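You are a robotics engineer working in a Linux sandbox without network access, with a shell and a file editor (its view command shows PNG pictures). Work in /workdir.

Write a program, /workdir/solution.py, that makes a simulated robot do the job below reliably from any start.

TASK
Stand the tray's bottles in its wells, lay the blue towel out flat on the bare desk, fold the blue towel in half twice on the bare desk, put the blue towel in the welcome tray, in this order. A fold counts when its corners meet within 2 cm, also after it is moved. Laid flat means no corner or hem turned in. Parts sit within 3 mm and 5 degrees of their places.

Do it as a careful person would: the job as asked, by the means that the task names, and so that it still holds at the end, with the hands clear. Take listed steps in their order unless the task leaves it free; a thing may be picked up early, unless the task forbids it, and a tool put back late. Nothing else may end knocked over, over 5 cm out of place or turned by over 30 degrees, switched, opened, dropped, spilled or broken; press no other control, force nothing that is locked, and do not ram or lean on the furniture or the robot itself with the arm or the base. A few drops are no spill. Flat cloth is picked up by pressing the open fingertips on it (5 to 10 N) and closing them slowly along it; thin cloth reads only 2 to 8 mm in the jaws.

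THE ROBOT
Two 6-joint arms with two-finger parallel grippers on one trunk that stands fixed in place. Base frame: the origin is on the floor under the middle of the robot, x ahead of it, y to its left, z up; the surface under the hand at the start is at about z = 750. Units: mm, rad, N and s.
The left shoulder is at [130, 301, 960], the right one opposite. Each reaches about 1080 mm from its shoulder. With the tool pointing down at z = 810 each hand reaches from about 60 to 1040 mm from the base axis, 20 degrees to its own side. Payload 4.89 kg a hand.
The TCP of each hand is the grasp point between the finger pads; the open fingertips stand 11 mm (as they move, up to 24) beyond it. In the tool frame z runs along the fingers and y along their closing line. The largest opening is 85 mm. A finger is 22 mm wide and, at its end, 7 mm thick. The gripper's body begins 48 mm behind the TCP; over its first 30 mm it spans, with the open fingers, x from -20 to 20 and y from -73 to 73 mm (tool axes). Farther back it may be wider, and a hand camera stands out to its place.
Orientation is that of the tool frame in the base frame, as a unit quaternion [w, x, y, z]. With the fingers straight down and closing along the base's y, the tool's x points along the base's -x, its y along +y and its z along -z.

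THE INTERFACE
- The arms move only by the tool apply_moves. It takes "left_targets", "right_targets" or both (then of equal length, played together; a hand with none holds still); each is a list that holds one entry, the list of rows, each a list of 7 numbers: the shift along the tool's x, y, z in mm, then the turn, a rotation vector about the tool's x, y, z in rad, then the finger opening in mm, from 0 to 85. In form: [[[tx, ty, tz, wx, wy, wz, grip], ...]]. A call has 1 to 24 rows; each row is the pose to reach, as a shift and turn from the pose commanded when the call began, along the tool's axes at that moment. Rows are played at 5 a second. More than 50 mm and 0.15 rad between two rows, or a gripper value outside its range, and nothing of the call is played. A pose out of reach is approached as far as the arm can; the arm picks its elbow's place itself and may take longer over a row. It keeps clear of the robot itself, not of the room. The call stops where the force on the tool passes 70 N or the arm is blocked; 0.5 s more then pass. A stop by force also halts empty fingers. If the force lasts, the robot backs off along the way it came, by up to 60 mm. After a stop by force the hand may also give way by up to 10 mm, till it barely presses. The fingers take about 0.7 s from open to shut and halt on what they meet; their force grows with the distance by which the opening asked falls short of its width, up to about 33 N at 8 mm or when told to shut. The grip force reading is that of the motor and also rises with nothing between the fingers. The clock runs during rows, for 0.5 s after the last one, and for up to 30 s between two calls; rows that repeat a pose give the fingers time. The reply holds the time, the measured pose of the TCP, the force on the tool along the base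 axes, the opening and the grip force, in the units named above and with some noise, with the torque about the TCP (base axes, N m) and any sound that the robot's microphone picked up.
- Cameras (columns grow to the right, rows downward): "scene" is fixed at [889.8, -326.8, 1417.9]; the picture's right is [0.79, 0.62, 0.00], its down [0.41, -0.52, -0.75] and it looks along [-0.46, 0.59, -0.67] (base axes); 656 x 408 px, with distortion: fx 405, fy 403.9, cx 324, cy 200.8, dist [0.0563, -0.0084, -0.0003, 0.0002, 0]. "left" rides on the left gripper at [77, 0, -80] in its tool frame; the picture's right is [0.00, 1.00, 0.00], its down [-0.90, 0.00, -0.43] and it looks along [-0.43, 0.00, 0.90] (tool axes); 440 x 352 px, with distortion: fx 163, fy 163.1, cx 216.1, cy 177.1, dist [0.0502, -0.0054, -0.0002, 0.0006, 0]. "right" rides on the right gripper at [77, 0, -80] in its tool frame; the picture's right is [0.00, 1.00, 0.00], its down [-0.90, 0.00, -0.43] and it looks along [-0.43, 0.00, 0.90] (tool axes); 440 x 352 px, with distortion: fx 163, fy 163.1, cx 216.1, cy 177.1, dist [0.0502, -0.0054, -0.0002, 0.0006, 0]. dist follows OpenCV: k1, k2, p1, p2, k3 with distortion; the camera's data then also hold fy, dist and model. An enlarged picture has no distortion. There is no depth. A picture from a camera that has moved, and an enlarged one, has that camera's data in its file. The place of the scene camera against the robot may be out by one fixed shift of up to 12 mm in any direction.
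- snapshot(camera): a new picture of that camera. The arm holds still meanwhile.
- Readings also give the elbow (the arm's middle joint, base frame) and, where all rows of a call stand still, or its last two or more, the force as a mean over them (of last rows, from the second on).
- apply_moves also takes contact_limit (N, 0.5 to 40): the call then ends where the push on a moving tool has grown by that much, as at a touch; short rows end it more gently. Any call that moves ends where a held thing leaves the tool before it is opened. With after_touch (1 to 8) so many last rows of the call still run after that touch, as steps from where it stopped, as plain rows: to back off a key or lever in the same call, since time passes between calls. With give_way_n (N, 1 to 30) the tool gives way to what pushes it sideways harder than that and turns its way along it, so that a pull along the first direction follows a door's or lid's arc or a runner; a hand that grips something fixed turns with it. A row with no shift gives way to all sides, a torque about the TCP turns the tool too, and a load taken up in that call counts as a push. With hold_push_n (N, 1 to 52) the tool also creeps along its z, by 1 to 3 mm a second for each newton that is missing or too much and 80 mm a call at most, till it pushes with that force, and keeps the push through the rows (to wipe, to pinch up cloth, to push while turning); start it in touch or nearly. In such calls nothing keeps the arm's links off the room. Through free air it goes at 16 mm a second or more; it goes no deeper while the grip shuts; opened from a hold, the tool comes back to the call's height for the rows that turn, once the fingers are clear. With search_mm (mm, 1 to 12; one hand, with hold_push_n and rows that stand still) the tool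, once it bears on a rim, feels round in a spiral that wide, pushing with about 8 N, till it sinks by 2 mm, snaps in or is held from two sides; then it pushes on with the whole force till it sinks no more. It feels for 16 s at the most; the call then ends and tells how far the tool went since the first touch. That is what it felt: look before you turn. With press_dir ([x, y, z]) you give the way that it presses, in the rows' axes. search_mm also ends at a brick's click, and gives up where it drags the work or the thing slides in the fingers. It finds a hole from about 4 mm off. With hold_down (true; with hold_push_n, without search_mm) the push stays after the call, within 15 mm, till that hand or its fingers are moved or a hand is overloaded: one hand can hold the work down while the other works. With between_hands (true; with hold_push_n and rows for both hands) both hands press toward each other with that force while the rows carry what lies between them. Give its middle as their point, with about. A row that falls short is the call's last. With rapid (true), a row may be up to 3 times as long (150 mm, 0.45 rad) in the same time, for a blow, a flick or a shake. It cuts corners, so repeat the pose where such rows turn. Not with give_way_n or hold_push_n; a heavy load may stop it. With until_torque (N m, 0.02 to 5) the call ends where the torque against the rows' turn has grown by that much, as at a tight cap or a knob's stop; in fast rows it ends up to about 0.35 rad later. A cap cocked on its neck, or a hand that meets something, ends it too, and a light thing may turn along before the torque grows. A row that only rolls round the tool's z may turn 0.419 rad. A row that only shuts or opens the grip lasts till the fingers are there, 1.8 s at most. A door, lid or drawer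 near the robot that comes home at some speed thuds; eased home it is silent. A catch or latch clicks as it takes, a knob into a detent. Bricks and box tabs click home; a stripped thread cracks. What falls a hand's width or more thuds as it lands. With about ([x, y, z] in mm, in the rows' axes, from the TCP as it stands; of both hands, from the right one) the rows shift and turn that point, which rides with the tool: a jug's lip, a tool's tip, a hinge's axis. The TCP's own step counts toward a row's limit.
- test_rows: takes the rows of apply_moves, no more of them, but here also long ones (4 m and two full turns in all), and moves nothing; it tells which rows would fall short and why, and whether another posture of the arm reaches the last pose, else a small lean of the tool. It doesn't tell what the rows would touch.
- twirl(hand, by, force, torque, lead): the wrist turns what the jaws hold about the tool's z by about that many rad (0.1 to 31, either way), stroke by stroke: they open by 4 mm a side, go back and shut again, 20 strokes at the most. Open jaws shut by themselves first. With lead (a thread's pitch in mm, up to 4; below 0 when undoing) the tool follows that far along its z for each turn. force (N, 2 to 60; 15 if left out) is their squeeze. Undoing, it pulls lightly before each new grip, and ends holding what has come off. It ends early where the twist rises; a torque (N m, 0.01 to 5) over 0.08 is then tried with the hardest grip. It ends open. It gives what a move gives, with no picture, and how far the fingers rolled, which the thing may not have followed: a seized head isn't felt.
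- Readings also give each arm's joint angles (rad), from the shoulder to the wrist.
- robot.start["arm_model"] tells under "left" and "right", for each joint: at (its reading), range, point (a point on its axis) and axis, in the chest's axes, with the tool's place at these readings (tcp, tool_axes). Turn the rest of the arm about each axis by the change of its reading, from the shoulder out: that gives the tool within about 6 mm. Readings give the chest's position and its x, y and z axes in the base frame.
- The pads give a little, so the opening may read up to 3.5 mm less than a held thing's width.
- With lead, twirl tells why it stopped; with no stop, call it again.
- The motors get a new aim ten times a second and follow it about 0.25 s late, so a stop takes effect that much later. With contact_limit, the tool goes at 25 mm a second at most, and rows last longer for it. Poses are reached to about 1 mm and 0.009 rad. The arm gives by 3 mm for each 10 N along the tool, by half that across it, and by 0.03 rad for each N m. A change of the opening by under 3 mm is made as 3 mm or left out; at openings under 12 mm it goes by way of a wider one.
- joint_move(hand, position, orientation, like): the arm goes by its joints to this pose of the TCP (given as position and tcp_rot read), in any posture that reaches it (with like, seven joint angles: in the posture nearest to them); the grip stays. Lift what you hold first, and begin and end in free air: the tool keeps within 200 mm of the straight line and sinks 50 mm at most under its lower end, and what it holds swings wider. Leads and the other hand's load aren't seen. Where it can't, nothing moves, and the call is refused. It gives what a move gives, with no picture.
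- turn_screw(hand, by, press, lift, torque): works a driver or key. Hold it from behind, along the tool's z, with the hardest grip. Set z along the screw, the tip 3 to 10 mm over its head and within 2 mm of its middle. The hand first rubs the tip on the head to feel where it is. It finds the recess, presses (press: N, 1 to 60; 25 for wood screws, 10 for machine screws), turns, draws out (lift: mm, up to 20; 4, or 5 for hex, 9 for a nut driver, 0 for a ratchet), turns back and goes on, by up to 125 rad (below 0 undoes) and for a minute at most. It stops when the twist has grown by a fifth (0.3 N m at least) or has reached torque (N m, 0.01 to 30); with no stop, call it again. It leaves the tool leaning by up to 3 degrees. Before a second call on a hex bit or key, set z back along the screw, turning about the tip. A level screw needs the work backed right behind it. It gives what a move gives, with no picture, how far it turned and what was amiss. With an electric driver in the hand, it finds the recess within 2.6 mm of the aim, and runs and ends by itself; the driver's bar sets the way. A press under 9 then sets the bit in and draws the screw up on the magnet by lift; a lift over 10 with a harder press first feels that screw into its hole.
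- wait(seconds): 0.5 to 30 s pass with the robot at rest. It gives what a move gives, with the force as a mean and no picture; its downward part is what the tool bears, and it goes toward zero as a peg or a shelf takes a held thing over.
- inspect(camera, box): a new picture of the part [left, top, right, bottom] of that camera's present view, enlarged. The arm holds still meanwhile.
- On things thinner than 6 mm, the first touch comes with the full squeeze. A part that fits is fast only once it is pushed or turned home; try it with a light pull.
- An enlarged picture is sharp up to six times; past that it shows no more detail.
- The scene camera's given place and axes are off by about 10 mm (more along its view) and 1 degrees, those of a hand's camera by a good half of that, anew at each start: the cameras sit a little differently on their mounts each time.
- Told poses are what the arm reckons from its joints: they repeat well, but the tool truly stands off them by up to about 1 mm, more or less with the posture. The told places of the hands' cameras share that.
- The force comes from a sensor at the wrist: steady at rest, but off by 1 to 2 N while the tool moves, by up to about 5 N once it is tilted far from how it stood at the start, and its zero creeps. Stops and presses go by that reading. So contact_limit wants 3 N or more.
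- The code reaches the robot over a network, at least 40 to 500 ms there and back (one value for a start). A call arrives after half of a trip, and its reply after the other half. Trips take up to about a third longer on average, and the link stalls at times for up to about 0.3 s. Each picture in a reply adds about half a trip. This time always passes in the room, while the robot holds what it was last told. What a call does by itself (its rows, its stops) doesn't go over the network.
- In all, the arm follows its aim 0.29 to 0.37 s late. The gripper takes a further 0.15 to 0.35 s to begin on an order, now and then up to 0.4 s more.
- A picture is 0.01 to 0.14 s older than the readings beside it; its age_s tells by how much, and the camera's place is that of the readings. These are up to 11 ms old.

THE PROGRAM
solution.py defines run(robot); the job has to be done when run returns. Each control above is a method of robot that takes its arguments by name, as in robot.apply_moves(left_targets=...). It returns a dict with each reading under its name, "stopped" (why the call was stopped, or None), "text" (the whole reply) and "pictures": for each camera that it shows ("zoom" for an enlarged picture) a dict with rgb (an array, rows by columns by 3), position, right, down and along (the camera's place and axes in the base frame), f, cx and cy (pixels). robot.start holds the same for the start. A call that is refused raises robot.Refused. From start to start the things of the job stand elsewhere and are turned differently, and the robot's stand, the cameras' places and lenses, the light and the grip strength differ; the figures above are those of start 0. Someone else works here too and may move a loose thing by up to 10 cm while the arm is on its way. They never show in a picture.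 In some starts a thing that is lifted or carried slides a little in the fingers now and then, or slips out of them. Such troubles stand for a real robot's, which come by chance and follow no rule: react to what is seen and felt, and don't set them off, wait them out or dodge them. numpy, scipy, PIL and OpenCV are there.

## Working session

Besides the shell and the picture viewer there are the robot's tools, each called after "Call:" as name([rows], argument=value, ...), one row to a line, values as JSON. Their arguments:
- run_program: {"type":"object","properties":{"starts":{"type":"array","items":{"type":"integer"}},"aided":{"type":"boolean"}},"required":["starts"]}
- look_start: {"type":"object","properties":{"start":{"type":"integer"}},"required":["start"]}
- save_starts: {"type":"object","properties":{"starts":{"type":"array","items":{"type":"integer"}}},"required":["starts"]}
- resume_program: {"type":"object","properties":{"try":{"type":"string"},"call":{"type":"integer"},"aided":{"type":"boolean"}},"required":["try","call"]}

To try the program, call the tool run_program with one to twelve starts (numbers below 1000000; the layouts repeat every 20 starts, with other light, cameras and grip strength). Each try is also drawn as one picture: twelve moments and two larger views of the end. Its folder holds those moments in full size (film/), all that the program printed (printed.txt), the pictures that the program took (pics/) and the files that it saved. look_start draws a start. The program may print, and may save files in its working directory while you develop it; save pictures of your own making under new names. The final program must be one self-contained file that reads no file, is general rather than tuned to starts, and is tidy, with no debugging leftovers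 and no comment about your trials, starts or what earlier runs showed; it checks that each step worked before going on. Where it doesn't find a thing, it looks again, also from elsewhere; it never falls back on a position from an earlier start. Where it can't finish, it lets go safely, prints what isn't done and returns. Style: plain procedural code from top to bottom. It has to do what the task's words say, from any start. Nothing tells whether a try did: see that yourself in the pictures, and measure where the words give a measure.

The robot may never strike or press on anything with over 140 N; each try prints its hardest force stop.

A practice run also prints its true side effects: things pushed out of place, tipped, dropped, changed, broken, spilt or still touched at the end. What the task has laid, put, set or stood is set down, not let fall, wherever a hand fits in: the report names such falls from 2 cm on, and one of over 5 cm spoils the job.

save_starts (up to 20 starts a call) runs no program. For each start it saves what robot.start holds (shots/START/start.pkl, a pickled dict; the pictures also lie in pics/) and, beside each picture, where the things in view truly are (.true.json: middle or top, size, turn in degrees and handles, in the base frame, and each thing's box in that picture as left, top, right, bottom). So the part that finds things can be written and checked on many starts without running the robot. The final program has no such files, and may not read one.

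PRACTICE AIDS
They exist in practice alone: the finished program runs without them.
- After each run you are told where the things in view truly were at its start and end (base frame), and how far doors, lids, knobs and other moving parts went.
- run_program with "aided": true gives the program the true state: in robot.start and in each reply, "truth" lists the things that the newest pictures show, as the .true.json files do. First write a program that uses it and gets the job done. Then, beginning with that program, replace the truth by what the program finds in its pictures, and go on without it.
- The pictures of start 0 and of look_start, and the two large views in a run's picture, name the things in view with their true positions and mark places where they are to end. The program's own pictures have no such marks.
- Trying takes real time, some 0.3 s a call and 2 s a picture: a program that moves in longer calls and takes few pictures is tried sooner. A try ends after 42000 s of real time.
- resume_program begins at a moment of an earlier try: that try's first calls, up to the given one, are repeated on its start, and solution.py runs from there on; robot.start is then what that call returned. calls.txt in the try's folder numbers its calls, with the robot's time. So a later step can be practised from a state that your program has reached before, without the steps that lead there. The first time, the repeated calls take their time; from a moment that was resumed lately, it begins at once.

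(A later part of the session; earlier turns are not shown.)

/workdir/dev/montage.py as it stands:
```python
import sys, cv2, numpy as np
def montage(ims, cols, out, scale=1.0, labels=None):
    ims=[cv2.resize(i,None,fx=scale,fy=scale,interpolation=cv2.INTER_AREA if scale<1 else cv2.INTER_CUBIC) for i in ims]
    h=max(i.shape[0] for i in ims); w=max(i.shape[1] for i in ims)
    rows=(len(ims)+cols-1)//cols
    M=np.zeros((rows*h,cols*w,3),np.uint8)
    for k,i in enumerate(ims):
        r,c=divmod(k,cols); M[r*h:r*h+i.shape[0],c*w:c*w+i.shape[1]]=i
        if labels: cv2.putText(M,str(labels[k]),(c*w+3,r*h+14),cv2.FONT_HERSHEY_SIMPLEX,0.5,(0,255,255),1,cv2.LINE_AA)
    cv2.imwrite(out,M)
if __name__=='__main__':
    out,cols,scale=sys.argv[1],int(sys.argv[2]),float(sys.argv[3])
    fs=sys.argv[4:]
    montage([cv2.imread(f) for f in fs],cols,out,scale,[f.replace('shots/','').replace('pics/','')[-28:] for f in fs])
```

```bash
cd /workdir && cat dev/hooks.py dev/r_all.py dev/r_common.py dev/r_f2.py dev/x.sh dev/last.sh dev/mk.sh dev/lg.sh dev/lib.py dev/sv.py dev/mp.py dev/surveys.py
```

```text
import pickle, time
D = {"n": 0, "log": open("log.txt", "w"), "t": 0}

def log(*a):
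    D["log"].write(f"{D['t']:.0f} " + " ".join(str(x) for x in a) + "\n"); D["log"].flush()

def rel(P):
    P = np.array(P, float)
    P[..., 0] -= world.get("front", 0); P[..., 1] -= world.get("tray_end", 0)
    return str(P.round().astype(int).tolist()).replace(" ", "")

def dev_read(reply):
    D["n"] += 1
    D["t"] = reply.get("t", D["t"])
    if reply.get("truth"):
        D["truth"] = reply["truth"]
    if reply.get("stopped") and "changed by as much" not in reply["stopped"]:
        log("STOP", reply["stopped"][:150], hands())
    D["last"] = reply

def hands():
    return " ".join(f"{h[0]}{rel(hand[h]['p'])}o={hand[h]['opening']}" for h in HANDS)

def dev_keep(h, pic):
    pickle.dump((pic, D.get("truth"), {h: dict(hand[h]) for h in HANDS}, {k: v for k, v in world.items() if k != "robot"}), open(f"{D['n'] - 1:03d}_{h[0]}.pkl", "wb"))

def truth(name):
    return [t for t in D.get("truth", []) if t["name"] == name]

def towel_truth():
    t = truth("blue towel")
    if not t: return ""
    c = np.array(t[0]['own_corners'])
    d = norm(c[:, None] - c)
    extra = f" SPREAD {d.max():.0f}" if d.max() < 80 else f" PAIRS {np.sort(d, 1)[:, 1].max():.0f}" if np.sort(d, 1)[:, 1].max() < 50 else ""
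    return f"open {t[0]['lies_open']} top {t[0]['top_z']:.0f} {rel(c)}{extra}"

def tray_truth(wells, bottles):
    T = [t for t in truth("welcome tray") if "centre" in t]
    out = ""
    if T:
        a = np.radians(T[0]["yaw"]); c = np.array(T[0]["centre"][:2]) + 132 * toward(a)
        out += f"wellerr {(wells.mean(0) - c).round(1)}"
        W = [c + k * 63 * across(toward(a)) for k in (-1, 0, 1)]
        for t in truth("mouthwash bottle"):
            p = np.array(t["centre"][:2])
            e = min([b - p for b in bottles], key=norm).round() if bottles else None
            out += f" | z{t['centre'][2]:.0f} t{t['tilt']} w{min(norm(w - p) for w in W):.0f}"
    return out

def held_truth():
    T = truth("mouthwash bottle")
    if not T: return ""
    b = min(T, key=lambda t: norm(np.array(t["centre"][:2]) - hand["right"]["p"][:2]))
    return f"held {(np.array(b['centre']) - hand['right']['p']).round()} tilt {b['tilt']}"

def fold_report(tag, outline, way):
    middle, along, length = fold_frame(outline, way)
    local = (outline - middle) @ np.c_[along, across(along)]
    widths = [round(np.ptp(local[np.abs(local[:, 0] - s * (length / 2 - 25)) < 10, 1])) for s in (-1, 0, 1)]
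    extra = ""
    if truth("blue towel"):
        c = np.array(truth("blue towel")[0]["own_corners"]); c = c[np.argsort(c[:, 2])]
        l = (c[:, :2] - middle) @ np.c_[along, across(along)]
        if tag == "FOLD1":
            ends = [l[l[:, 0] * s > 0] for s in (-1, 1)]
            extra = "top-bottom " + " ".join(str((e[-1] - e[0]).round().astype(int).tolist()) for e in ends if len(e))
        else:
            d = l - l.mean(0)
            extra = f"along {d[:, 0].round().astype(int).tolist()} across {d[:, 1].round().astype(int).tolist()} XY {norm(l[:, None] - l).max():.0f} 3D {norm(c[:, None] - c).max():.0f}"
        extra += f" z {(c[:, 2] - 750).astype(int).tolist()}"
    log(tag, f"call {D['n'] - 1} len {length:.0f} widths {widths} sides {as_rectangle(outline)[1].round().astype(int).tolist()} area {area(outline) / TOWEL_LONG / TOWEL_SHORT:.3f}", extra)

def run(robot):
    world["robot"] = robot
    read(robot.start)
    for h in HANDS:
        hand[h]["grip"] = 85
    try:
        park("left")
        find_tray(calibrate())
        park("right")
        find_desk()
        park("left")
        stand_bottles()
        log("=== flat", D["n"] - 1)
        poses = lay_out_flat()
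        log("=== fold1", D["n"] - 1)
        outline = first_fold(poses)
        outline, way = second_fold(outline)
        put_in_tray(outline, way)
        print("ok")
    except Trouble as trouble:
        print("trouble", trouble)
        log("trouble", trouble, hands())
    log("end")

def setup(robot, pkl):
    world["robot"] = robot
    read(robot.start)
    pic, tr, hd, w = pickle.load(open(pkl, "rb"))
    world.update(w)
    for h in HANDS:
        hand[h]["grip"] = 85 if hand[h]["opening"] > 20 else 0
        hand[h]["fix"] = hd[h]["fix"]

def true_corners():
    return np.array(truth("blue towel")[0]["own_corners"])

def scene(tag, box=(300, 60, 600, 300)):
    pic = read(world["robot"].inspect(camera="scene", box=list(box)))["pictures"]["zoom"]
    dev_keep("s", pic); log(tag, hands(), towel_truth())

def stack_report(tag, way):
    """corners along way / across it, relative to their mean"""
    c = true_corners(); d = c - c.mean(0)
    xy = norm(c[:, None, :2] - c[:, :2]).max()
    log(tag, "along", (d[:, :2] @ way).round().astype(int).tolist(), "across", (d[:, :2] @ across(way)).round().astype(int).tolist(),
        "z", (c[:, 2] - 750).astype(int).tolist(), f"XY {xy:.0f} 3D {norm(c[:, None] - c).max():.0f}")

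def strip_frame(outline):
    corners = as_rectangle(outline)[0]
    a, b = (corners[0] + corners[3]) / 2, (corners[1] + corners[2]) / 2
    along = unit(b - a) * np.sign((b - a)[1])
    waist = outline[np.abs((outline - (a + b) / 2) @ along) < 30] @ across(along)
    middle = (a + b) / 2
    middle = middle + across(along) * ((waist.max() + waist.min()) / 2 - middle @ across(along))
    return middle, along

def side_view(tag, target):
    R = down(0.9, 1.25, 0.9)
    p = target - 330 * R[:, 2]
    p[2] = max(p[2], 930)
    travel({"right": [(p, R, 85)]}, rest=1)
    picture("right", [110, 20, 330, 200]); log(tag, towel_truth())

def run(robot):
    setup(robot, P["pkl"])
    outline = survey()
    middle, along = strip_frame(outline)
    middle = middle + P.get("dl", 0) * along + P.get("dx", 0) * -across(along)
    g = P.get("g", 64)
    pinch({"left": pinch_poses("left", middle, heading(along) - np.pi / 2, g)[0][1:]}, g, 6.5)
    lift(["left"], DESK + 245)
    Y = 250
    carry({"left": [at(on_desk(100, Y), DESK + 225)]}, np.pi / 2, rest=4)
    scene("hang"); stack_report("hang", toward(0))
    for k in range(P.get("shake", 0)):
        p, R = hand["left"]["p"], hand["left"]["R"]
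        play({"left": [(p + dz * UP, R, 0) for dz in (60, 0, 60, 0, 60, 0, 0, 0, 0)]}, rapid=True)
        scene("shaken"); stack_report("shaken", toward(0))
    lean = P.get("lean", 0)
    def go(path, lean):
        R = down(np.pi / 2, lean, np.pi)
        travel({"left": [(at(on_desk(X, Y), z) - 24 * R[:, 2], R, None) for X, z in path]}, speed=100)
    z = DESK + P.get("z", 25)
    go([(-45, DESK + 225), (-45, z + 10)], lean)
    scene('edge'); stack_report('edge', toward(0))
    go([(60, z), (230, z), (250, DESK + 18)], lean)
    let_go(["left"], 60, toward(0))
    outline = survey(on_desk(170, Y), DESK + 10)
    stack_report("RESULT", toward(0))
    log(P, as_rectangle(outline)[1].round())
#!/bin/bash
# dev/x.sh runner state "params"
cd /workdir
case $2 in
 11) PK=/workdir/runs/019_start11/140_l.pkl;;
 6) PK=/workdir/runs/019_start6/213_l.pkl;;
 *) PK=/workdir/$2;;
esac
echo -e "\nP = dict(pkl='$PK', $3)" > /tmp/p.py
dev/mk.sh src/*.py dev/hooks.py dev/r_common.py /tmp/p.py dev/$1.py
#!/bin/bash
cd /workdir; R=$(ls -d runs/* | tail -1); grep -v " still " $R/log.txt | cut -c1-${1:-330}; python3 dev/mp.py view/a.png 3 0.75 $(ls $R/*_s.pkl 2>/dev/null) $(ls $R/*_l.pkl | tail -1)
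#!/bin/bash
cd /workdir; cat "$@" > solution.py; python3 -m py_compile solution.py && echo built
#!/bin/bash
# dev/lg.sh run [from-marker]
cd /workdir; for d in runs/$1_*; do echo "## $d"; sed -n "/${2:-=== flat}/,\$p" $d/log.txt | grep -v " still \| pinch " | cut -c1-${3:-170}; done
import os,sys,glob,pickle,numpy as np,cv2
sys.path.insert(0,'/workdir/dev')
os.chdir('/tmp')
exec(''.join(open(f).read() for f in sorted(glob.glob('/workdir/src/*.py'))+['/workdir/dev/hooks.py']))
os.chdir('/workdir')
from lay import lay
np.set_printoptions(precision=1,suppress=True,linewidth=200)
def load(f): return pickle.load(open(f,'rb'))
def set_layout(s):
    f,Y0,w,tr,cs,d=lay(s)
    u = toward(np.radians(tr["yaw"])); v = across(u) * np.sign(across(u)[0])
    note_tray(np.array([tr["centre"][:2] + 132 * u + k * 63 * v for k in (-1, 0, 1)]), -u)
    world.update(front=d[0] - 225, wall=d[1] + 642)
# top-down rectified views of survey pictures with outline, tips and true corners
import sys
exec(open('/workdir/dev/lib.py').read())
def rect(f,res=1.6):
    pic,tr,hd,w=load(f); world.update(w)
    X,Y=np.meshgrid(np.arange(440,-60,-res),np.arange(540,-110,-res),indexing='ij')
    G=at(np.stack([X+w['front'],Y+w['tray_end']],-1),DESK+6)
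    uv=project(pic,G).astype(np.float32)
    im=cv2.remap(pic['rgb'],uv[...,0],uv[...,1],cv2.INTER_LINEAR)[...,::-1].copy()
    im=np.clip(im.astype(float)*1.5,0,255).astype(np.uint8)
    px=lambda p:(int((540-(p[1]-w['tray_end']))/res),int((440-(p[0]-w['front']))/res))
    o=towel_outline(pic,DESK+4)
    if o is not None:
        for t in tips(o): cv2.circle(im,px(t['point']),4,(0,255,0) if t['square'] else (0,160,255),1)
    for t in tr or []:
        if 'own_corners' in t:
            for i,c in enumerate(t['own_corners']): cv2.putText(im,str(i),px(on_level(pic,project(pic,np.array(c)),DESK+6)),0,0.45,(0,0,255),1)
    cv2.putText(im,f.split('/')[-2].replace('start','')+'/'+f.split('/')[-1][:3],(2,12),0,0.45,(0,255,255),1)
    return im
if __name__=='__main__':
    out,cols=sys.argv[1],int(sys.argv[2]); ims=[rect(f) for f in sys.argv[3:]]
    while len(ims)%cols: ims.append(ims[0]*0)
    cv2.imwrite(out,np.vstack([np.hstack(ims[i:i+cols]) for i in range(0,len(ims),cols)]))
import sys,pickle,cv2,glob
sys.path.insert(0,'/workdir/dev')
from montage import montage
out,cols,scale=sys.argv[1],int(sys.argv[2]),float(sys.argv[3])
ims=[];lab=[]
for f in sys.argv[4:]:
    if f.endswith('.pkl'):
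        pic=pickle.load(open(f,'rb'))[0]; im=pic['rgb'][...,::-1].copy()
        if pic['down'][2]>0.3: im=im[::-1,::-1].copy()
    else: im=cv2.imread(f)
    ims.append(im); lab.append(f.split('start')[-1].replace('pics/','')[:-4])
montage(ims,cols,out,scale,lab)
import sys,glob,pickle
for d in sys.argv[2:]:
    n=0
    for f in sorted(glob.glob(d+'/*_l.pkl')):
        pic,tr,hd,w=pickle.load(open(f,'rb'))
        if 'wall' in w and hd['left']['p'][2]>1060 and n<int(sys.argv[1]): print(f); n+=1
```

```bash
cd /workdir && ls runs | tail -40; ls runs/035_start11 | head -50; cat runs/035_start11/log.txt | cut -c1-400; nproc; free -g
```

```text
012_start17
013_start17
014_start6
015_start1
015_start10
015_start11
015_start17
015_start18
015_start2
016_start8
017_start3
018_start0
018_start11
018_start17
018_start6
019_start0
019_start11
019_start17
019_start6
020_start11
021_start11
022_start11
023_start11
024_start11
025_start11
026_start11
027_start11
028_start11
029_start11
030_start11
031_start11
032_start11
033_start11
034_start11
035_start0
035_start1
035_start11
035_start17
035_start18
035_start6
003_r.pkl
005_r.pkl
007_r.pkl
009_r.pkl
011_r.pkl
013_r.pkl
016_l.pkl
018_l.pkl
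020_l.pkl
022_l.pkl
024_l.pkl
027_r.pkl
030_l.pkl
033_r.pkl
035_r.pkl
037_r.pkl
041_r.pkl
049_r.pkl
051_r.pkl
053_r.pkl
057_r.pkl
065_r.pkl
067_r.pkl
069_r.pkl
073_r.pkl
082_r.pkl
085_l.pkl
087_l.pkl
106_l.pkl
108_l.pkl
126_l.pkl
128_l.pkl
143_l.pkl
145_l.pkl
157_l.pkl
159_l.pkl
171_l.pkl
calls.txt
film.png
log.txt
printed.txt
solution.py
46 calibrate 10 [1.2, 0.6, -0.8, 2.1, -0.2, -2.3, 0.4, -0.6, 0.3, -3.1, -1.6, 7.3, -0.2] 1.8
60 tray [148,-303] loose [[138,-209],[143,-62],[184,-139]] empty 3 wellerr [ 0.9 -1. ] | z798 t0 w238 | z798 t0 w167 | z798 t0 w94
71 grip l[129,518,1080]o=85.2 r[139,-208,799]o=30.0
74 well seen [array([-0.9,  0. ])] l[129,518,1080]o=85.2 r[216,-251,854]o=30.0
74 held 42.0 held [-0. -0. -2.] tilt 0
79 seat l[129,518,1080]o=85.2 r[211,-306,804]o=30.0 held [-0.  0. -2.] tilt 0
87 tray [148,-304] loose [[143,-63],[183,-140]] empty 2 wellerr [ 0.9 -1.7] | z798 t0 w238 | z798 t0 w167 | z798 t0 w0
98 grip l[129,517,1080]o=85.2 r[183,-140,799]o=29.6
101 well seen [array([-0.6, -0. ])] l[129,517,1080]o=85.2 r[152,-248,854]o=29.6
101 held 40.0 held [ 0.  0. -2.] tilt 0
106 seat l[129,517,1080]o=85.2 r[148,-304,803]o=29.6 held [ 1.  0. -1.] tilt 0
114 tray [149,-305] loose [[143,-63]] empty 1 wellerr [ 1.1 -2.4] | z798 t0 w238 | z798 t0 w1 | z798 t0 w0
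125 grip l[129,517,1080]o=85.2 r[143,-65,798]o=30.0
128 well seen [array([-0. ,  0.1])] l[129,517,1080]o=85.2 r[89,-243,854]o=30.0
128 held 39.0 held [ 1. -0. -0.] tilt 1
137 seat l[129,517,1080]o=85.2 r[84,-299,806]o=30.0 held [ 0.  0. -1.] tilt 1
145 tray [148,-303] loose  empty 0 wellerr [ 0.8 -3.5] | z798 t0 w1 | z798 t0 w1 | z798 t0 w0
145 === flat 82
152 survey 32 open 0.31 top 820 [[178,258,753],[244,151,754],[172,90,762],[63,292,753]]
152 flat? [186. 163. 207. 142.] 41 0.27
152 spread False 108 [[158,130],[66,312]] stalls 0
157 still 0.0
171 pinch l[64,317,784]o=6.4 r[159,129,798]o=42.4
180 pinch l[64,317,784]o=6.4 r[158,129,781]o=4.4
195 taut 203 l[90,360,1090]o=6.4 r[88,41,1090]o=4.4 open 0.14 top 1083 [[91,383,800],[163,49,866],[74,23,1061],[74,363,1056]]
215 survey 100 open 0.85 top 780 [[31,388,753],[98,3,753],[249,35,760],[325,414,753]]
215 flat? [387. 217. 374. 294.] 16 0.848
215 spread True 906 [[55,377],[120,26]] stalls 0
220 still 0.0
235 pinch l[56,378,781]o=5.2 r[119,26,798]o=36.0
246 pinch l[56,377,782]o=5.2 r[120,26,779]o=4.8
255 taut 356 l[90,409,1090]o=5.2 r[88,40,1089]o=4.8 open 0.1 top 1079 [[90,422,1060],[82,27,1049],[108,23,812],[113,414,813]]
276 survey 117 open 1.0 top 758 [[25,421,753],[19,31,755],[317,23,754],[317,422,753]]
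276 flat? [394. 296. 399. 294.] 5 0.991
276 === fold1 126
281 still 0.0
295 pinch l[171,405,782]o=5.2 r[172,44,798]o=35.6
303 pinch l[171,405,782]o=5.2 r[172,45,780]o=3.6
323 survey 58 open 0.5 top 776 [[201,423,755],[204,26,753],[210,25,759],[209,421,759]] PAIRS 9
323 FOLD1 call 143 len 399 widths [148, 148, 145] sides [402, 148, 401, 143] area 0.497 top-bottom [-1, -6] [-2, -8] z [3, 5, 9, 9]
325 still 0.0
336 pinch l[144,226,784]o=8.0 r[57,-699,1064]o=85.2
344 leans [0.6, 0.6, 0.6, 0.6, 0.6, 0.6, 0.6, 0.6, 0.6, 0.6, 0.6, 0.6, 0.6, 0.6, 0.6]
362 survey 30 open 0.27 top 780 [[195,363,767],[214,360,761],[229,352,754],[214,350,767]] SPREAD 38
362 FOLD2 call 157 len 207 widths [161, 152, 144] sides [183, 141, 203, 148] area 0.257 along [9, -3, -12, 6] across [14, 2, -15, -1] XY 36 3D 38 z [4, 11, 17, 17]
364 still 0.0
372 fold gripped l[198,160,787]o=7.6 r[57,-699,1064]o=85.2 open 0.26 top 789 [[195,363,767],[214,360,761],[229,352,755],[214,347,768]] SPREAD 38
372 leans [0.87, 0.87, 0.87, 0.87, 0.87, 0.81, 0.57, 0.33]
387 survey 29 open 0.27 top 787 [[224,-44,774],[241,-52,767],[250,-59,760],[236,-65,773]] SPREAD 33
387 TRAY call 171 len 205 widths [155, 150, 142] sides [189, 147, 178, 139] area 0.250 along [3, -3, 10, -10] across [12, 3, -1, -14] XY 30 3D 33 z [10, 17, 23, 24]
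387 in tray [[-98.0, -67.0], [90.0, -72.0], [86.0, 75.0], [-92.0, 71.0]]
387 end
2
               total        used        free      shared  buff/cache   available
Mem:               3           0           3           0           0           3
Swap:              0           0           0
```

```bash
cd /workdir && for r in 020 021 022 023 024 025 026; do echo "## $r"; grep -v " still " runs/${r}_start11/log.txt | cut -c1-230; done; grep -n "PAIRS" runs/019_*/log.txt | cut -c1-200
```

```text
## 020
328 survey 58 open 0.49 top 782 [[198,422,755],[194,26,753],[204,23,758],[207,419,758]] PAIRS 12
340 pinch l[141,222,785]o=9.2 r[119,-580,1041]o=85.2
347 hang l[101,250,999]o=8.8 r[119,-580,1041]o=85.2 open 0.08 top 1004 [[100,315,801],[117,309,802],[137,327,814],[86,320,807]] SPREAD 52
347 hang along [-10, 7, 27, -24] across [-3, -9, 9, 2] z [51, 52, 64, 57] XY 51 3D 52
350 shaken l[100,250,999]o=8.8 r[119,-580,1041]o=85.2 open 0.08 top 1004 [[98,316,802],[115,311,803],[135,329,814],[83,320,808]] SPREAD 53
350 shaken along [-10, 7, 27, -25] across [-3, -8, 10, 1] z [52, 53, 64, 58] XY 53 3D 53
354 edge l[-25,249,809]o=8.8 r[119,-580,1041]o=85.2 open 0.09 top 813 [[-32,316,612],[-18,310,612],[-3,308,748],[-52,318,617]]
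354 edge along [-6, 8, 23, -26] across [3, -3, -5, 5] z [-138, -138, -2, -133] XY 50 3D 140
359 laid l[250,253,794]o=8.8 r[119,-580,1041]o=85.2 open 0.23 top 800 [[87,322,759],[87,317,753],[133,347,753],[85,329,762]] SPREAD 55
359 laid along [-11, -11, 35, -13] across [-7, -12, 18, 0] z [9, 3, 3, 12] XY 55 3D 55
367 survey 30 open 0.25 top 783 [[87,322,759],[87,317,753],[132,347,753],[85,329,762]] SPREAD 54
367 RESULT along [-11, -11, 34, -13] across [-7, -12, 18, 0] z [9, 3, 3, 12] XY 54 3D 54
367 {'pkl': '/workdir/runs/019_start11/140_l.pkl', 'shake': 1} [197. 137. 208. 147.]
## 021
328 survey 59 open 0.49 top 782 [[198,422,755],[194,26,753],[204,23,758],[207,419,758]] PAIRS 12
341 pinch l[141,223,785]o=8.4 r[119,-580,1041]o=85.2
348 hang l[101,250,999]o=8.4 r[119,-580,1041]o=85.2 open 0.08 top 1003 [[95,312,801],[114,312,803],[141,327,814],[82,323,810]] SPREAD 59
348 hang along [-13, 6, 33, -26] across [-6, -6, 8, 4] z [51, 53, 64, 60] XY 59 3D 59
## 022
328 survey 59 open 0.49 top 782 [[198,422,755],[194,26,753],[204,23,758],[207,419,758]] PAIRS 12
340 pinch l[157,222,785]o=8.8 r[119,-580,1041]o=85.2
347 hang l[100,250,1000]o=8.4 r[119,-580,1041]o=85.2 open 0.08 top 1004 [[94,307,805],[114,305,806],[142,315,816],[88,315,813]] SPREAD 54
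347 hang along [-16, 4, 32, -22] across [-4, -6, 4, 4] z [55, 56, 66, 63] XY 54 3D 54
## 023
328 survey 59 open 0.49 top 782 [[198,422,755],[194,26,753],[204,23,758],[207,419,758]] PAIRS 12
341 pinch l[141,222,785]o=9.2 r[119,-580,1041]o=85.2
348 hang l[100,250,999]o=8.8 r[119,-580,1041]o=85.2 open 0.08 top 1002 [[95,320,804],[110,304,801],[131,324,812],[81,323,809]] SPREAD 50
348 hang along [-9, 6, 27, -23] across [2, -14, 6, 5] z [54, 51, 62, 59] XY 50 3D 50
352 edge l[-31,250,804]o=8.4 r[119,-580,1041]o=85.2 open 0.1 top 808 [[-53,325,618],[-45,306,610],[-16,310,611],[-66,326,626]] SPREAD 55
352 edge along [-8, 0, 29, -21] across [8, -11, -7, 9] z [-132, -140, -139, -124] XY 52 3D 55
364 survey 30 open 0.25 top 782 [[83,331,764],[87,320,758],[94,334,753],[85,336,768]] SPREAD 19
364 RESULT along [-4, 0, 7, -2] across [1, -10, 4, 6] z [14, 8, 3, 18] XY 16 3D 19
364 {'pkl': '/workdir/runs/019_start11/140_l.pkl', 'lean': 0.6} [200. 134. 202. 151.]
## 024
36 survey 31 open 0.31 top 820 [[178,257,753],[244,150,754],[172,89,762],[63,291,753]]
36 before along [14, 80, 8, -101] across [60, -47, -108, 94] z [3, 4, 12, 3] XY 230 3D 230
48 fold gripped l[172,119,788]o=6.4 r[120,-581,1039]o=85.2 open 0.3 top 822 [[178,257,753],[244,154,753],[155,141,766],[63,291,753]]
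## 025
366 survey 30 open 0.25 top 782 [[83,331,764],[87,320,758],[94,334,753],[85,336,768]] SPREAD 19
366 before along [-4, 0, 7, -2] across [1, -10, 4, 6] z [14, 8, 3, 18] XY 16 3D 19
378 fold gripped l[273,253,788]o=8.4 r[119,-580,1041]o=85.2 open 0.25 top 786 [[83,331,764],[87,320,758],[94,334,753],[86,335,768]] SPREAD 18
## 026
366 survey 30 open 0.25 top 782 [[83,331,764],[87,320,758],[94,334,753],[85,336,768]] SPREAD 19
366 before along [-4, 0, 7, -2] across [1, -10, 4, 6] z [14, 8, 3, 18] XY 16 3D 19
378 fold gripped l[273,254,788]o=8.4 r[119,-580,1041]o=85.2 open 0.25 top 785 [[83,331,764],[87,320,758],[94,334,753],[87,335,768]] SPREAD 18
386 SHORT l[151,-148,1065]o=8.0 r[119,-580,1041]o=85.2 t: 386.4 | left_position: [491.5, -47.2, 1064.8] | left_tcp_rot: [0.414, 0.893, -0.162, -0.074] | left_force: [1.2, 0.6, 0.3] | left_wrist_torque: [0.0, -0.01, -0.2] | left_op
runs/019_start11/log.txt:39:327 survey 58 open 0.49 top 782 [[198,422,755],[194,26,753],[204,23,758],[207,419,758]] PAIRS 12
runs/019_start6/log.txt:68:468 survey 58 open 0.49 top 779 [[202,421,758],[208,26,756],[199,26,753],[196,423,753]] PAIRS 9
```

```bash
cd /workdir && cat dev/r_strip.py dev/r_mid.py dev/r_grip.py; sed -n 120,235p dev/e5.py; python3 dev/sv.py view/x.png 4 runs/035_start11/{143,157,171}_l.pkl runs/035_start6/176_l.pkl $(ls runs/035_start6/*_l.pkl | tail -3 | head -1) runs/035_start18/304_l.pkl runs/019_start11/140_l.pkl
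```

```text
def run(robot):
    world["robot"] = robot
    read(robot.start)
    for h in HANDS:
        hand[h]["grip"] = 85
    try:
        park("left")
        find_tray(calibrate())
        park("right")
        find_desk()
        park("left")
        stand_bottles()
        park("right")
        log("=== flat", D["n"] - 1)
        poses = lay_out_flat()
        log("=== fold1", D["n"] - 1)
        outline = first_fold(poses)
        log("=== fold2", D["n"] - 1, as_rectangle(outline)[1].round())
    except Trouble as trouble:
        print("trouble", trouble)
        log("trouble", trouble, hands())
    log("end")

def run(robot):
    setup(robot)
    pic, P = survey()
    NR, NL, FL, FR = true_corners()[[np.argmax(true_corners()[:, :2] @ d) for d in ([-1, -1], [-1, 1], [1, 1], [1, -1])], :2]
    r, l = (NR + FR) / 2, (NL + FL) / 2
    u = unit(l - r)
    pinch(pair_poses(r + 18 * u, l - 18 * u, 36), 36)
    ys = {h: hand[h]["p"][1] for h in HANDS}
    w = norm(l - r) - 36
    ys["left"] = ys["right"] + w
    carry({h: [at(hand[h]["p"], 960)] for h in HANDS})
    scene("up")
    carry({h: [np.array([world["front"] + X, ys[h], z]) for X, z in ((-33, 960), (-33, 835), (130, 815), (215, 790))] for h in HANDS})
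    scene("laid")
    let_go(HANDS, 36, [15, 0, 45])
    pic, P = survey()
    NR, NL, FL, FR = quad(P)
    c = true_corners()[:, :2]
    mid = (P[:, 0].min() + P[:, 0].max()) / 2, c[:, 1].mean()
    pinch({"left": pinch_poses("left", np.array(mid), 0, 64)[0][1:]}, 64)
    move("left", at(hand["left"]["p"], 1010), speed=120)
    scene("up2")
    y = hand["left"]["p"][1]
    carry({"left": [np.array([world["front"] + X, y, z]) for X, z in ((-33, 1010), (-33, 835), (170, 820), (265, 795))]})
    scene("laid2")
    let_go(["left"], 50, [15, 0, 45])
    pic, P = survey()

def run(robot):
    world["robot"] = robot
    read(robot.start)
    for h in HANDS:
        hand[h]["grip"] = 85
    picture("right", [150, 130, 290, 242])
    def bottle():
        return min(truth("mouthwash bottle"), key=lambda t: norm(np.array(t["centre"][:2]) - hand["right"]["p"][:2]))
    for z, g, steps in [(797, 0, (4, 10, 16, 22, 28, 35)), (797, 0, (35, 35)), (797, 0, (35, 35)), (797, 23, (35, 35)), (806, 0, (35, 35)), (806, 23, (35, 35)), (797, 0, (35, 35)), (806, 0, (35, 35))]:
        b = bottle()
        move("right", at(b["centre"], 870), down(), 52)
        route({"right": [(at(b["centre"], z), None, None)]}, speed=25, contact_limit=5)
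        move("right", grip=g, rest=2)
        out = []
        for k, dz in enumerate(steps):
            s = route({"right": [(at(b["centre"], z + dz) + [0, -20 * (k == len(steps) - 1), 0], None, None)]}, speed=80, rest=2)
            F, G = D["last"]["right_force"][2], D["last"]["right_gripper_force"]
            picture("right", [150, 130, 290, 242])
            out.append(f"{dz}: up {bottle()['centre'][2] - 798:.0f} o {hand['right']['opening']} F {F} G {G}")
        print(z, g, " | ".join(out))
        route({"right": [(at(b["centre"], z + dz), None, None)]}, speed=25, contact_limit=4)
        touch_down("right", z - 3)
        move("right", grip=48, rest=3)
        move("right", at(hand["right"]["p"], 870))
        picture("right", [150, 130, 290, 242])
        if bottle()["tilt"] > 20: return
    d = inward(P, A)
    for k in range(4):
        print("  tip err", np.linalg.norm(corners()[:, :2] - A, axis=1).min().round())
        if not pinch2({"left": (A + 24 * d, down(left_yaw(d)))}, 42):
            go("left", S["left"]["p"] + [0, 0, 60], g=42)
            pinch2({"left": (A + 34 * d, down(left_yaw(d)))}, 50)
        off = hang()
        L = -off[2]
        if L > 440 or k == 3:
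            break
        s = W(190, 30, 750 + L + 30) - [off[0], off[1] * 0.7, 0]
        e = W(190, min(450, 130 + L), 810)
        route({"left": [(s, None, None)]}, speed=150, hold=2)
        route({"left": [(s + [0, 150, -80], None, None), (e, None, None)]}, speed=150)
        go("left", g=60, hold=2)
        P, a = survey("line")
        A, d = tip_of(P, np.array([0, -1.0]))
    s = W(15, 75, 750 + L + 20) - [off[0], off[1], 0]
    route({"left": [(s, None, None)]}, speed=120, hold=2)
    e = W(320, 85, 750 + L - 190)
    route({"left": [(s + [110, 0, -60], None, None), (e, None, None)]}, speed=130)
    q = W(60, 70, 900)
    go("right", q + [0, -40, 0], rot([0.2, 0, 0]) @ down(0, 0.2), 85)
    pic = keep("trail", zoom("right", [60, 20, 380, 276])); tinfo("trail")
    P, a = outline(pic, 754)
    A, d = tip_of(P, np.array([-1.0, 0]))
    print("  tip", rel(A), d.round(2), "err", np.linalg.norm(corners()[:, :2] - A, axis=1).min().round())
    q = np.r_[A + 24 * d, 775]
    if not pinch2({"right": (q, right_pose(q))}, 42):
        go("right", S["right"]["p"] + [0, 0, 60], g=42)
        pinch2({"right": (q + [12, 0, 0], right_pose(q))}, 50)
    route({"left": [(W(200, 250, 1080), None, None)], "right": [(S["right"]["p"] + [0, 0, 150], None, None)]}, speed=150)
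    w = stretch(-30, 330, 490, 1040)
    keep("diag", snap("scene")); tinfo("diag")
    drag_in([(-45, 880), (180, 875), (250, 850)])
    go("left", S["left"]["p"] - [0, 0, 50])
    go("left", g=50, hold=2)
    P, a = survey("peaks")
    A, d = tip_of(P, unit([-1.0, 0.35]))
    C = S["right"]["p"][:2]
    print("  peak", rel(A), d.round(2), "err", np.linalg.norm(corners()[:, :2] - A, axis=1).min().round(), "from C", np.linalg.norm(A - C).round())
    if not pinch2({"left": (A + 24 * d, down(left_yaw(d)))}, 42):
        go("left", S["left"]["p"] + [0, 0, 60], g=42)
        pinch2({"left": (A + 34 * d, down(left_yaw(d)))}, 50)
    lay_flat()

def quad(P):
    return [P[np.argmax(P @ d)] for d in ([-1, -1], [-1, 1], [1, 1], [1, -1])]   # NR NL FL FR

def pinch_near(NR, NL):
    ql, qr = np.r_[NL + [24, -15], 775], np.r_[NR + [24, 15], 775]
    return pinch2({"left": (ql, LX), "right": (qr, right_pose(qr))}, 36)

def let_go():
    route({h: [(None, None, 36)] for h in HANDS if S[h]["grip"] < 1}, hold=3)

def fold1(P):
    NR, NL, FL, FR = quad(P)
    pinch_near(NR, NL)
    pl, pr = S["left"]["p"].copy(), S["right"]["p"].copy()
    back = FR[0] - S["front"] - 200
    route({"left": [(pl + [-back, 0, 15], None, None)], "right": [(pr + [-back, 0, 15], None, None)]}, speed=100)
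    keep("pulled", snap("left")); tinfo("pulled")
    oc = corners(); far = oc[np.argsort(oc[:, 0])[2:]]; far = far[np.argsort(far[:, 1])]
    a = {h: S[h]["p"].copy() for h in HANDS}
    b = {"left": np.r_[far[1, :2] + [-30, -15], 785], "right": np.r_[far[0, :2] + [-30, 15], 785]}
    legs = {}
    for h in HANDS:
        pts = [a[h] + (b[h] - a[h]) * f + [0, 0, z] for f, z in ((0.2, 65), (0.5, 105), (0.8, 55), (1, 0))]
        legs[h] = [(p, right_pose(p, False) if h == "right" else None, None) for p in pts]
    route(legs, speed=110); show("fold1")
    keep("f1hold", snap("left")); tinfo("f1hold")
    let_go()
    route({h: [(S[h]["p"] + [8, 0, 50], None, None)] for h in HANDS}, speed=80)
    park_right()

def fold2(P, g):
    NR, NL, FL, FR = quad(P)
    a, b = (NL + FL) / 2, (NR + FR) / 2
    u = unit(b - a)
    pinch2({"left": (a + (g / 2 + 8) * u, down(left_yaw(u)))}, g)
    p0 = S["left"]["p"].copy()
    p1 = np.r_[b - (g / 2 + 14) * u, 792]
    pts = [p0 + (p1 - p0) * f + [0, 0, z] for f, z in ((0.15, 70), (0.5, 140))]
    route({"left": [(p, None, None) for p in pts]}, speed=110)
    keep("f2top", snap("scene")); tinfo("f2top")
    pts = [p0 + (p1 - p0) * f + [0, 0, z] for f, z in ((0.85, 55), (1, 0))]
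    route({"left": [(p, None, None) for p in pts]}, speed=110); show("fold2")
    keep("f2hold", snap("left")); tinfo("f2hold")
    let_go()
    go("left", S["left"]["p"] + np.r_[8 * u, 50], speed=80)

def run(robot):
    init(robot)
    desk = truth("bare desk")[0]["top"]
    tr = [t for t in truth("welcome tray") if "centre" in t][0]
    a = np.radians(tr["yaw"])
    S["front"], S["Y0"] = desk[0] - 213, tr["centre"][1] + 165 * abs(np.sin(a)) + 105 * abs(np.cos(a))
    go("right", W(60, -260, 1020), down(0), 85)
    unfold()
    for k in range(3):
        P, a = survey("flat")
        if truth("blue towel")[0]["lies_open"] > 0.96 and k > 0:
            break
        if k == 2 or a < 60000:
            return
        NR, NL, FL, FR = quad(P)
        print("  quad", rel([NR, NL, FL, FR]))
        if min(NR[0], NL[0]) < S["front"] - 5:
            print("overhang")
        pinch_near(NR, NL)
        lay_flat()
    fold1(P)
    P, a = survey("half")
    fold2(P, 44 if int(tr["centre"][0]) % 2 else 64)
    P, a = survey("quarter")
```

View /workdir/view/x.png

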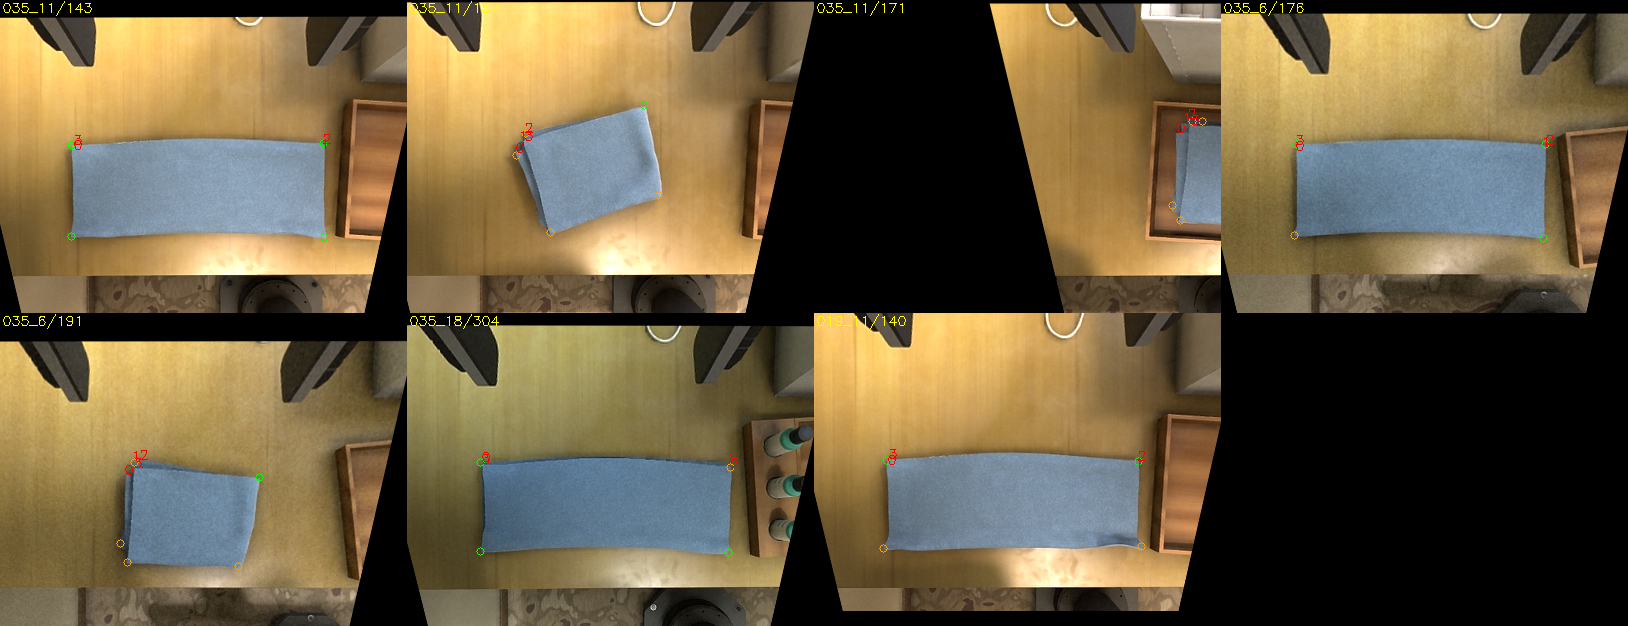

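```bash
cd /workdir && for s in 6 17 18; do echo "## $s"; sed -n '/=== fold1/,$p' runs/035_start$s/log.txt | grep -v " still " | cut -c1-230; done; sed -n 140,160p runs/035_start11/calls.txt | cut -c1-260; echo; sed -n 140,160p runs/023_start11/calls.txt | cut -c1-260; python3 dev/mp.py view/a.png 3 0.9 runs/023_start11/*_s.pkl $(ls runs/023_start11/*_l.pkl | tail -1)
```

```text
## 6
348 === fold1 159
365 pinch l[174,398,780]o=4.4 r[177,34,800]o=36.3
372 pinch l[174,398,781]o=4.4 r[177,34,781]o=4.1
392 survey 58 open 0.51 top 767 [[201,422,753],[207,26,753],[209,23,759],[209,420,759]] PAIRS 10
392 FOLD1 call 176 len 396 widths [150, 148, 147] sides [397, 146, 395, 149] area 0.491 top-bottom [-3, -2] [-2, -8] z [3, 3, 9, 9]
403 pinch l[144,224,784]o=10.4 r[-92,-923,1056]o=85.1
411 leans [0.6, 0.6, 0.6, 0.6, 0.6, 0.6, 0.6, 0.6, 0.6, 0.6, 0.6, 0.6, 0.6, 0.6, 0.6, 0.6]
429 survey 30 open 0.27 top 777 [[181,339,764],[203,329,759],[207,318,753],[190,324,770]] SPREAD 35
429 FOLD2 call 191 len 206 widths [162, 153, 144] sides [198, 156, 177, 141] area 0.256 along [9, -2, -10, 4] across [12, 8, -15, -5] XY 33 3D 35 z [3, 9, 14, 20]
440 fold gripped l[107,144,788]o=6.7 r[-91,-923,1056]o=85.1 open 0.27 top 787 [[181,339,764],[203,329,759],[207,318,753],[190,325,770]] SPREAD 35
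440 leans [0.87, 0.87, 0.87, 0.87, 0.87, 0.81, 0.57, 0.33]
452 survey 30 open 0.28 top 784 [[196,-36,771],[217,-41,765],[221,-52,759],[205,-49,776]] SPREAD 32
452 TRAY call 204 len 208 widths [160, 152, 144] sides [203, 157, 180, 141] area 0.257 along [8, -3, -9, 4] across [11, 7, -14, -5] XY 30 3D 32 z [9, 15, 21, 26]
452 in tray [[-113.0, -65.0], [88.0, -91.0], [98.0, 66.0], [-82.0, 72.0]]
452 end
## 17
846 === fold1 350
862 pinch l[175,407,780]o=3.6 r[173,43,800]o=36.0
869 pinch l[176,407,780]o=3.6 r[173,43,780]o=3.6
892 survey 57 open 0.5 top 787 [[203,425,757],[203,26,753],[211,30,757],[188,426,764]] PAIRS 17
892 FOLD1 call 367 len 395 widths [139, 147, 147] sides [396, 134, 392, 143] area 0.482 top-bottom [4, -8] [2, 15] z [3, 7, 7, 14]
903 pinch l[141,228,784]o=11.2 r[-40,-931,1061]o=84.8
916 leans [0.35, 0.58, 0.6, 0.6, 0.6, 0.6, 0.6, 0.6, 0.45, 0.25]
937 survey 32 open 0.28 top 778 [[49,-489,767],[20,-501,756],[42,-491,754],[51,-490,775]] SPREAD 38
937 FOLD2 call 383 len 219 widths [151, 151, 148] sides [195, 148, 219, 131] area 0.268 along [2, -21, 9, 11] across [2, -7, 3, 2] XY 33 3D 38 z [4, 6, 17, 25]
937 trouble the folded towel lies out of reach l[31,291,1081]o=85.2 r[159,-559,1070]o=84.8
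937 end
## 18
602 === fold1 287
621 pinch l[193,402,781]o=3.8 r[201,47,798]o=36.0
629 pinch l[193,402,782]o=3.8 r[202,47,781]o=4.5
651 survey 56 open 0.51 top 770 [[203,422,753],[201,27,754],[193,22,757],[198,418,760]] PAIRS 10
651 FOLD1 call 304 len 395 widths [146, 144, 144] sides [396, 142, 394, 137] area 0.480 top-bottom [-5, 8] [-4, 5] z [3, 4, 7, 10]
663 pinch l[139,226,785]o=8.8 r[6,-763,1064]o=85.0
676 leans [0.05, 0.25, 0.48, 0.6, 0.6, 0.6, 0.6, 0.4, 0.2, -0.02]
697 survey 30 open 0.27 top 781 [[24,-426,763],[33,-410,757],[45,-408,753],[38,-427,770]] SPREAD 29
697 FOLD2 call 320 len 206 widths [159, 149, 144] sides [179, 134, 198, 157] area 0.251 along [10, -2, -11, 3] across [10, 8, -8, -9] XY 28 3D 29 z [3, 7, 13, 20]
710 fold gripped l[78,454,1080]o=85.0 r[223,-493,788]o=6.6 open 0.26 top 786 [[24,-426,763],[33,-410,757],[45,-408,753],[38,-427,770]] SPREAD 29
710 leans [0.61, 0.37, 0.53, 0.77, 0.87, 0.73, 0.49, 0.25]
732 survey 30 open 0.27 top 785 [[91,-313,768],[75,-306,767],[74,-290,761],[92,-300,776]] SPREAD 29
732 TRAY call 335 len 210 widths [161, 147, 143] sides [179, 128, 204, 158] area 0.255 along [12, -4, -10, 3] across [9, 8, -8, -9] XY 29 3D 29 z [11, 17, 18, 26]
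732 in tray [[101.0, 64.0], [-78.0, 66.0], [-105.0, -59.0], [96.0, -94.0]]
732 end
140 314.6 s apply_moves
141 319.1 s apply_moves
142 322.8 s apply_moves
143 322.9 s inspect
144 325.3 s apply_moves
145 325.5 s inspect
146 326.9 s apply_moves
147 328.8 s apply_moves
148 334.7 s apply_moves
149 335.8 s apply_moves
150 339.1 s apply_moves
151 344.0 s apply_moves
152 349.6 s apply_moves
153 355.5 s apply_moves
154 357.7 s apply_moves
155 359.2 s apply_moves
156 361.5 s apply_moves
157 361.6 s inspect
158 364.2 s apply_moves
159 364.4 s inspect
160 365.7 s apply_moves

140 326.9 s inspect
141 328.4 s apply_moves
142 328.6 s inspect
143 331.2 s apply_moves
144 331.4 s inspect
145 332.7 s apply_moves
146 334.7 s apply_moves
147 339.8 s apply_moves
148 340.8 s apply_moves
149 343.5 s apply_moves
150 347.6 s apply_moves
151 347.8 s inspect
152 352.1 s apply_moves
153 352.3 s inspect
154 356.6 s apply_moves
155 358.9 s apply_moves
156 360.4 s apply_moves
157 364.1 s apply_moves
158 364.2 s inspect
```

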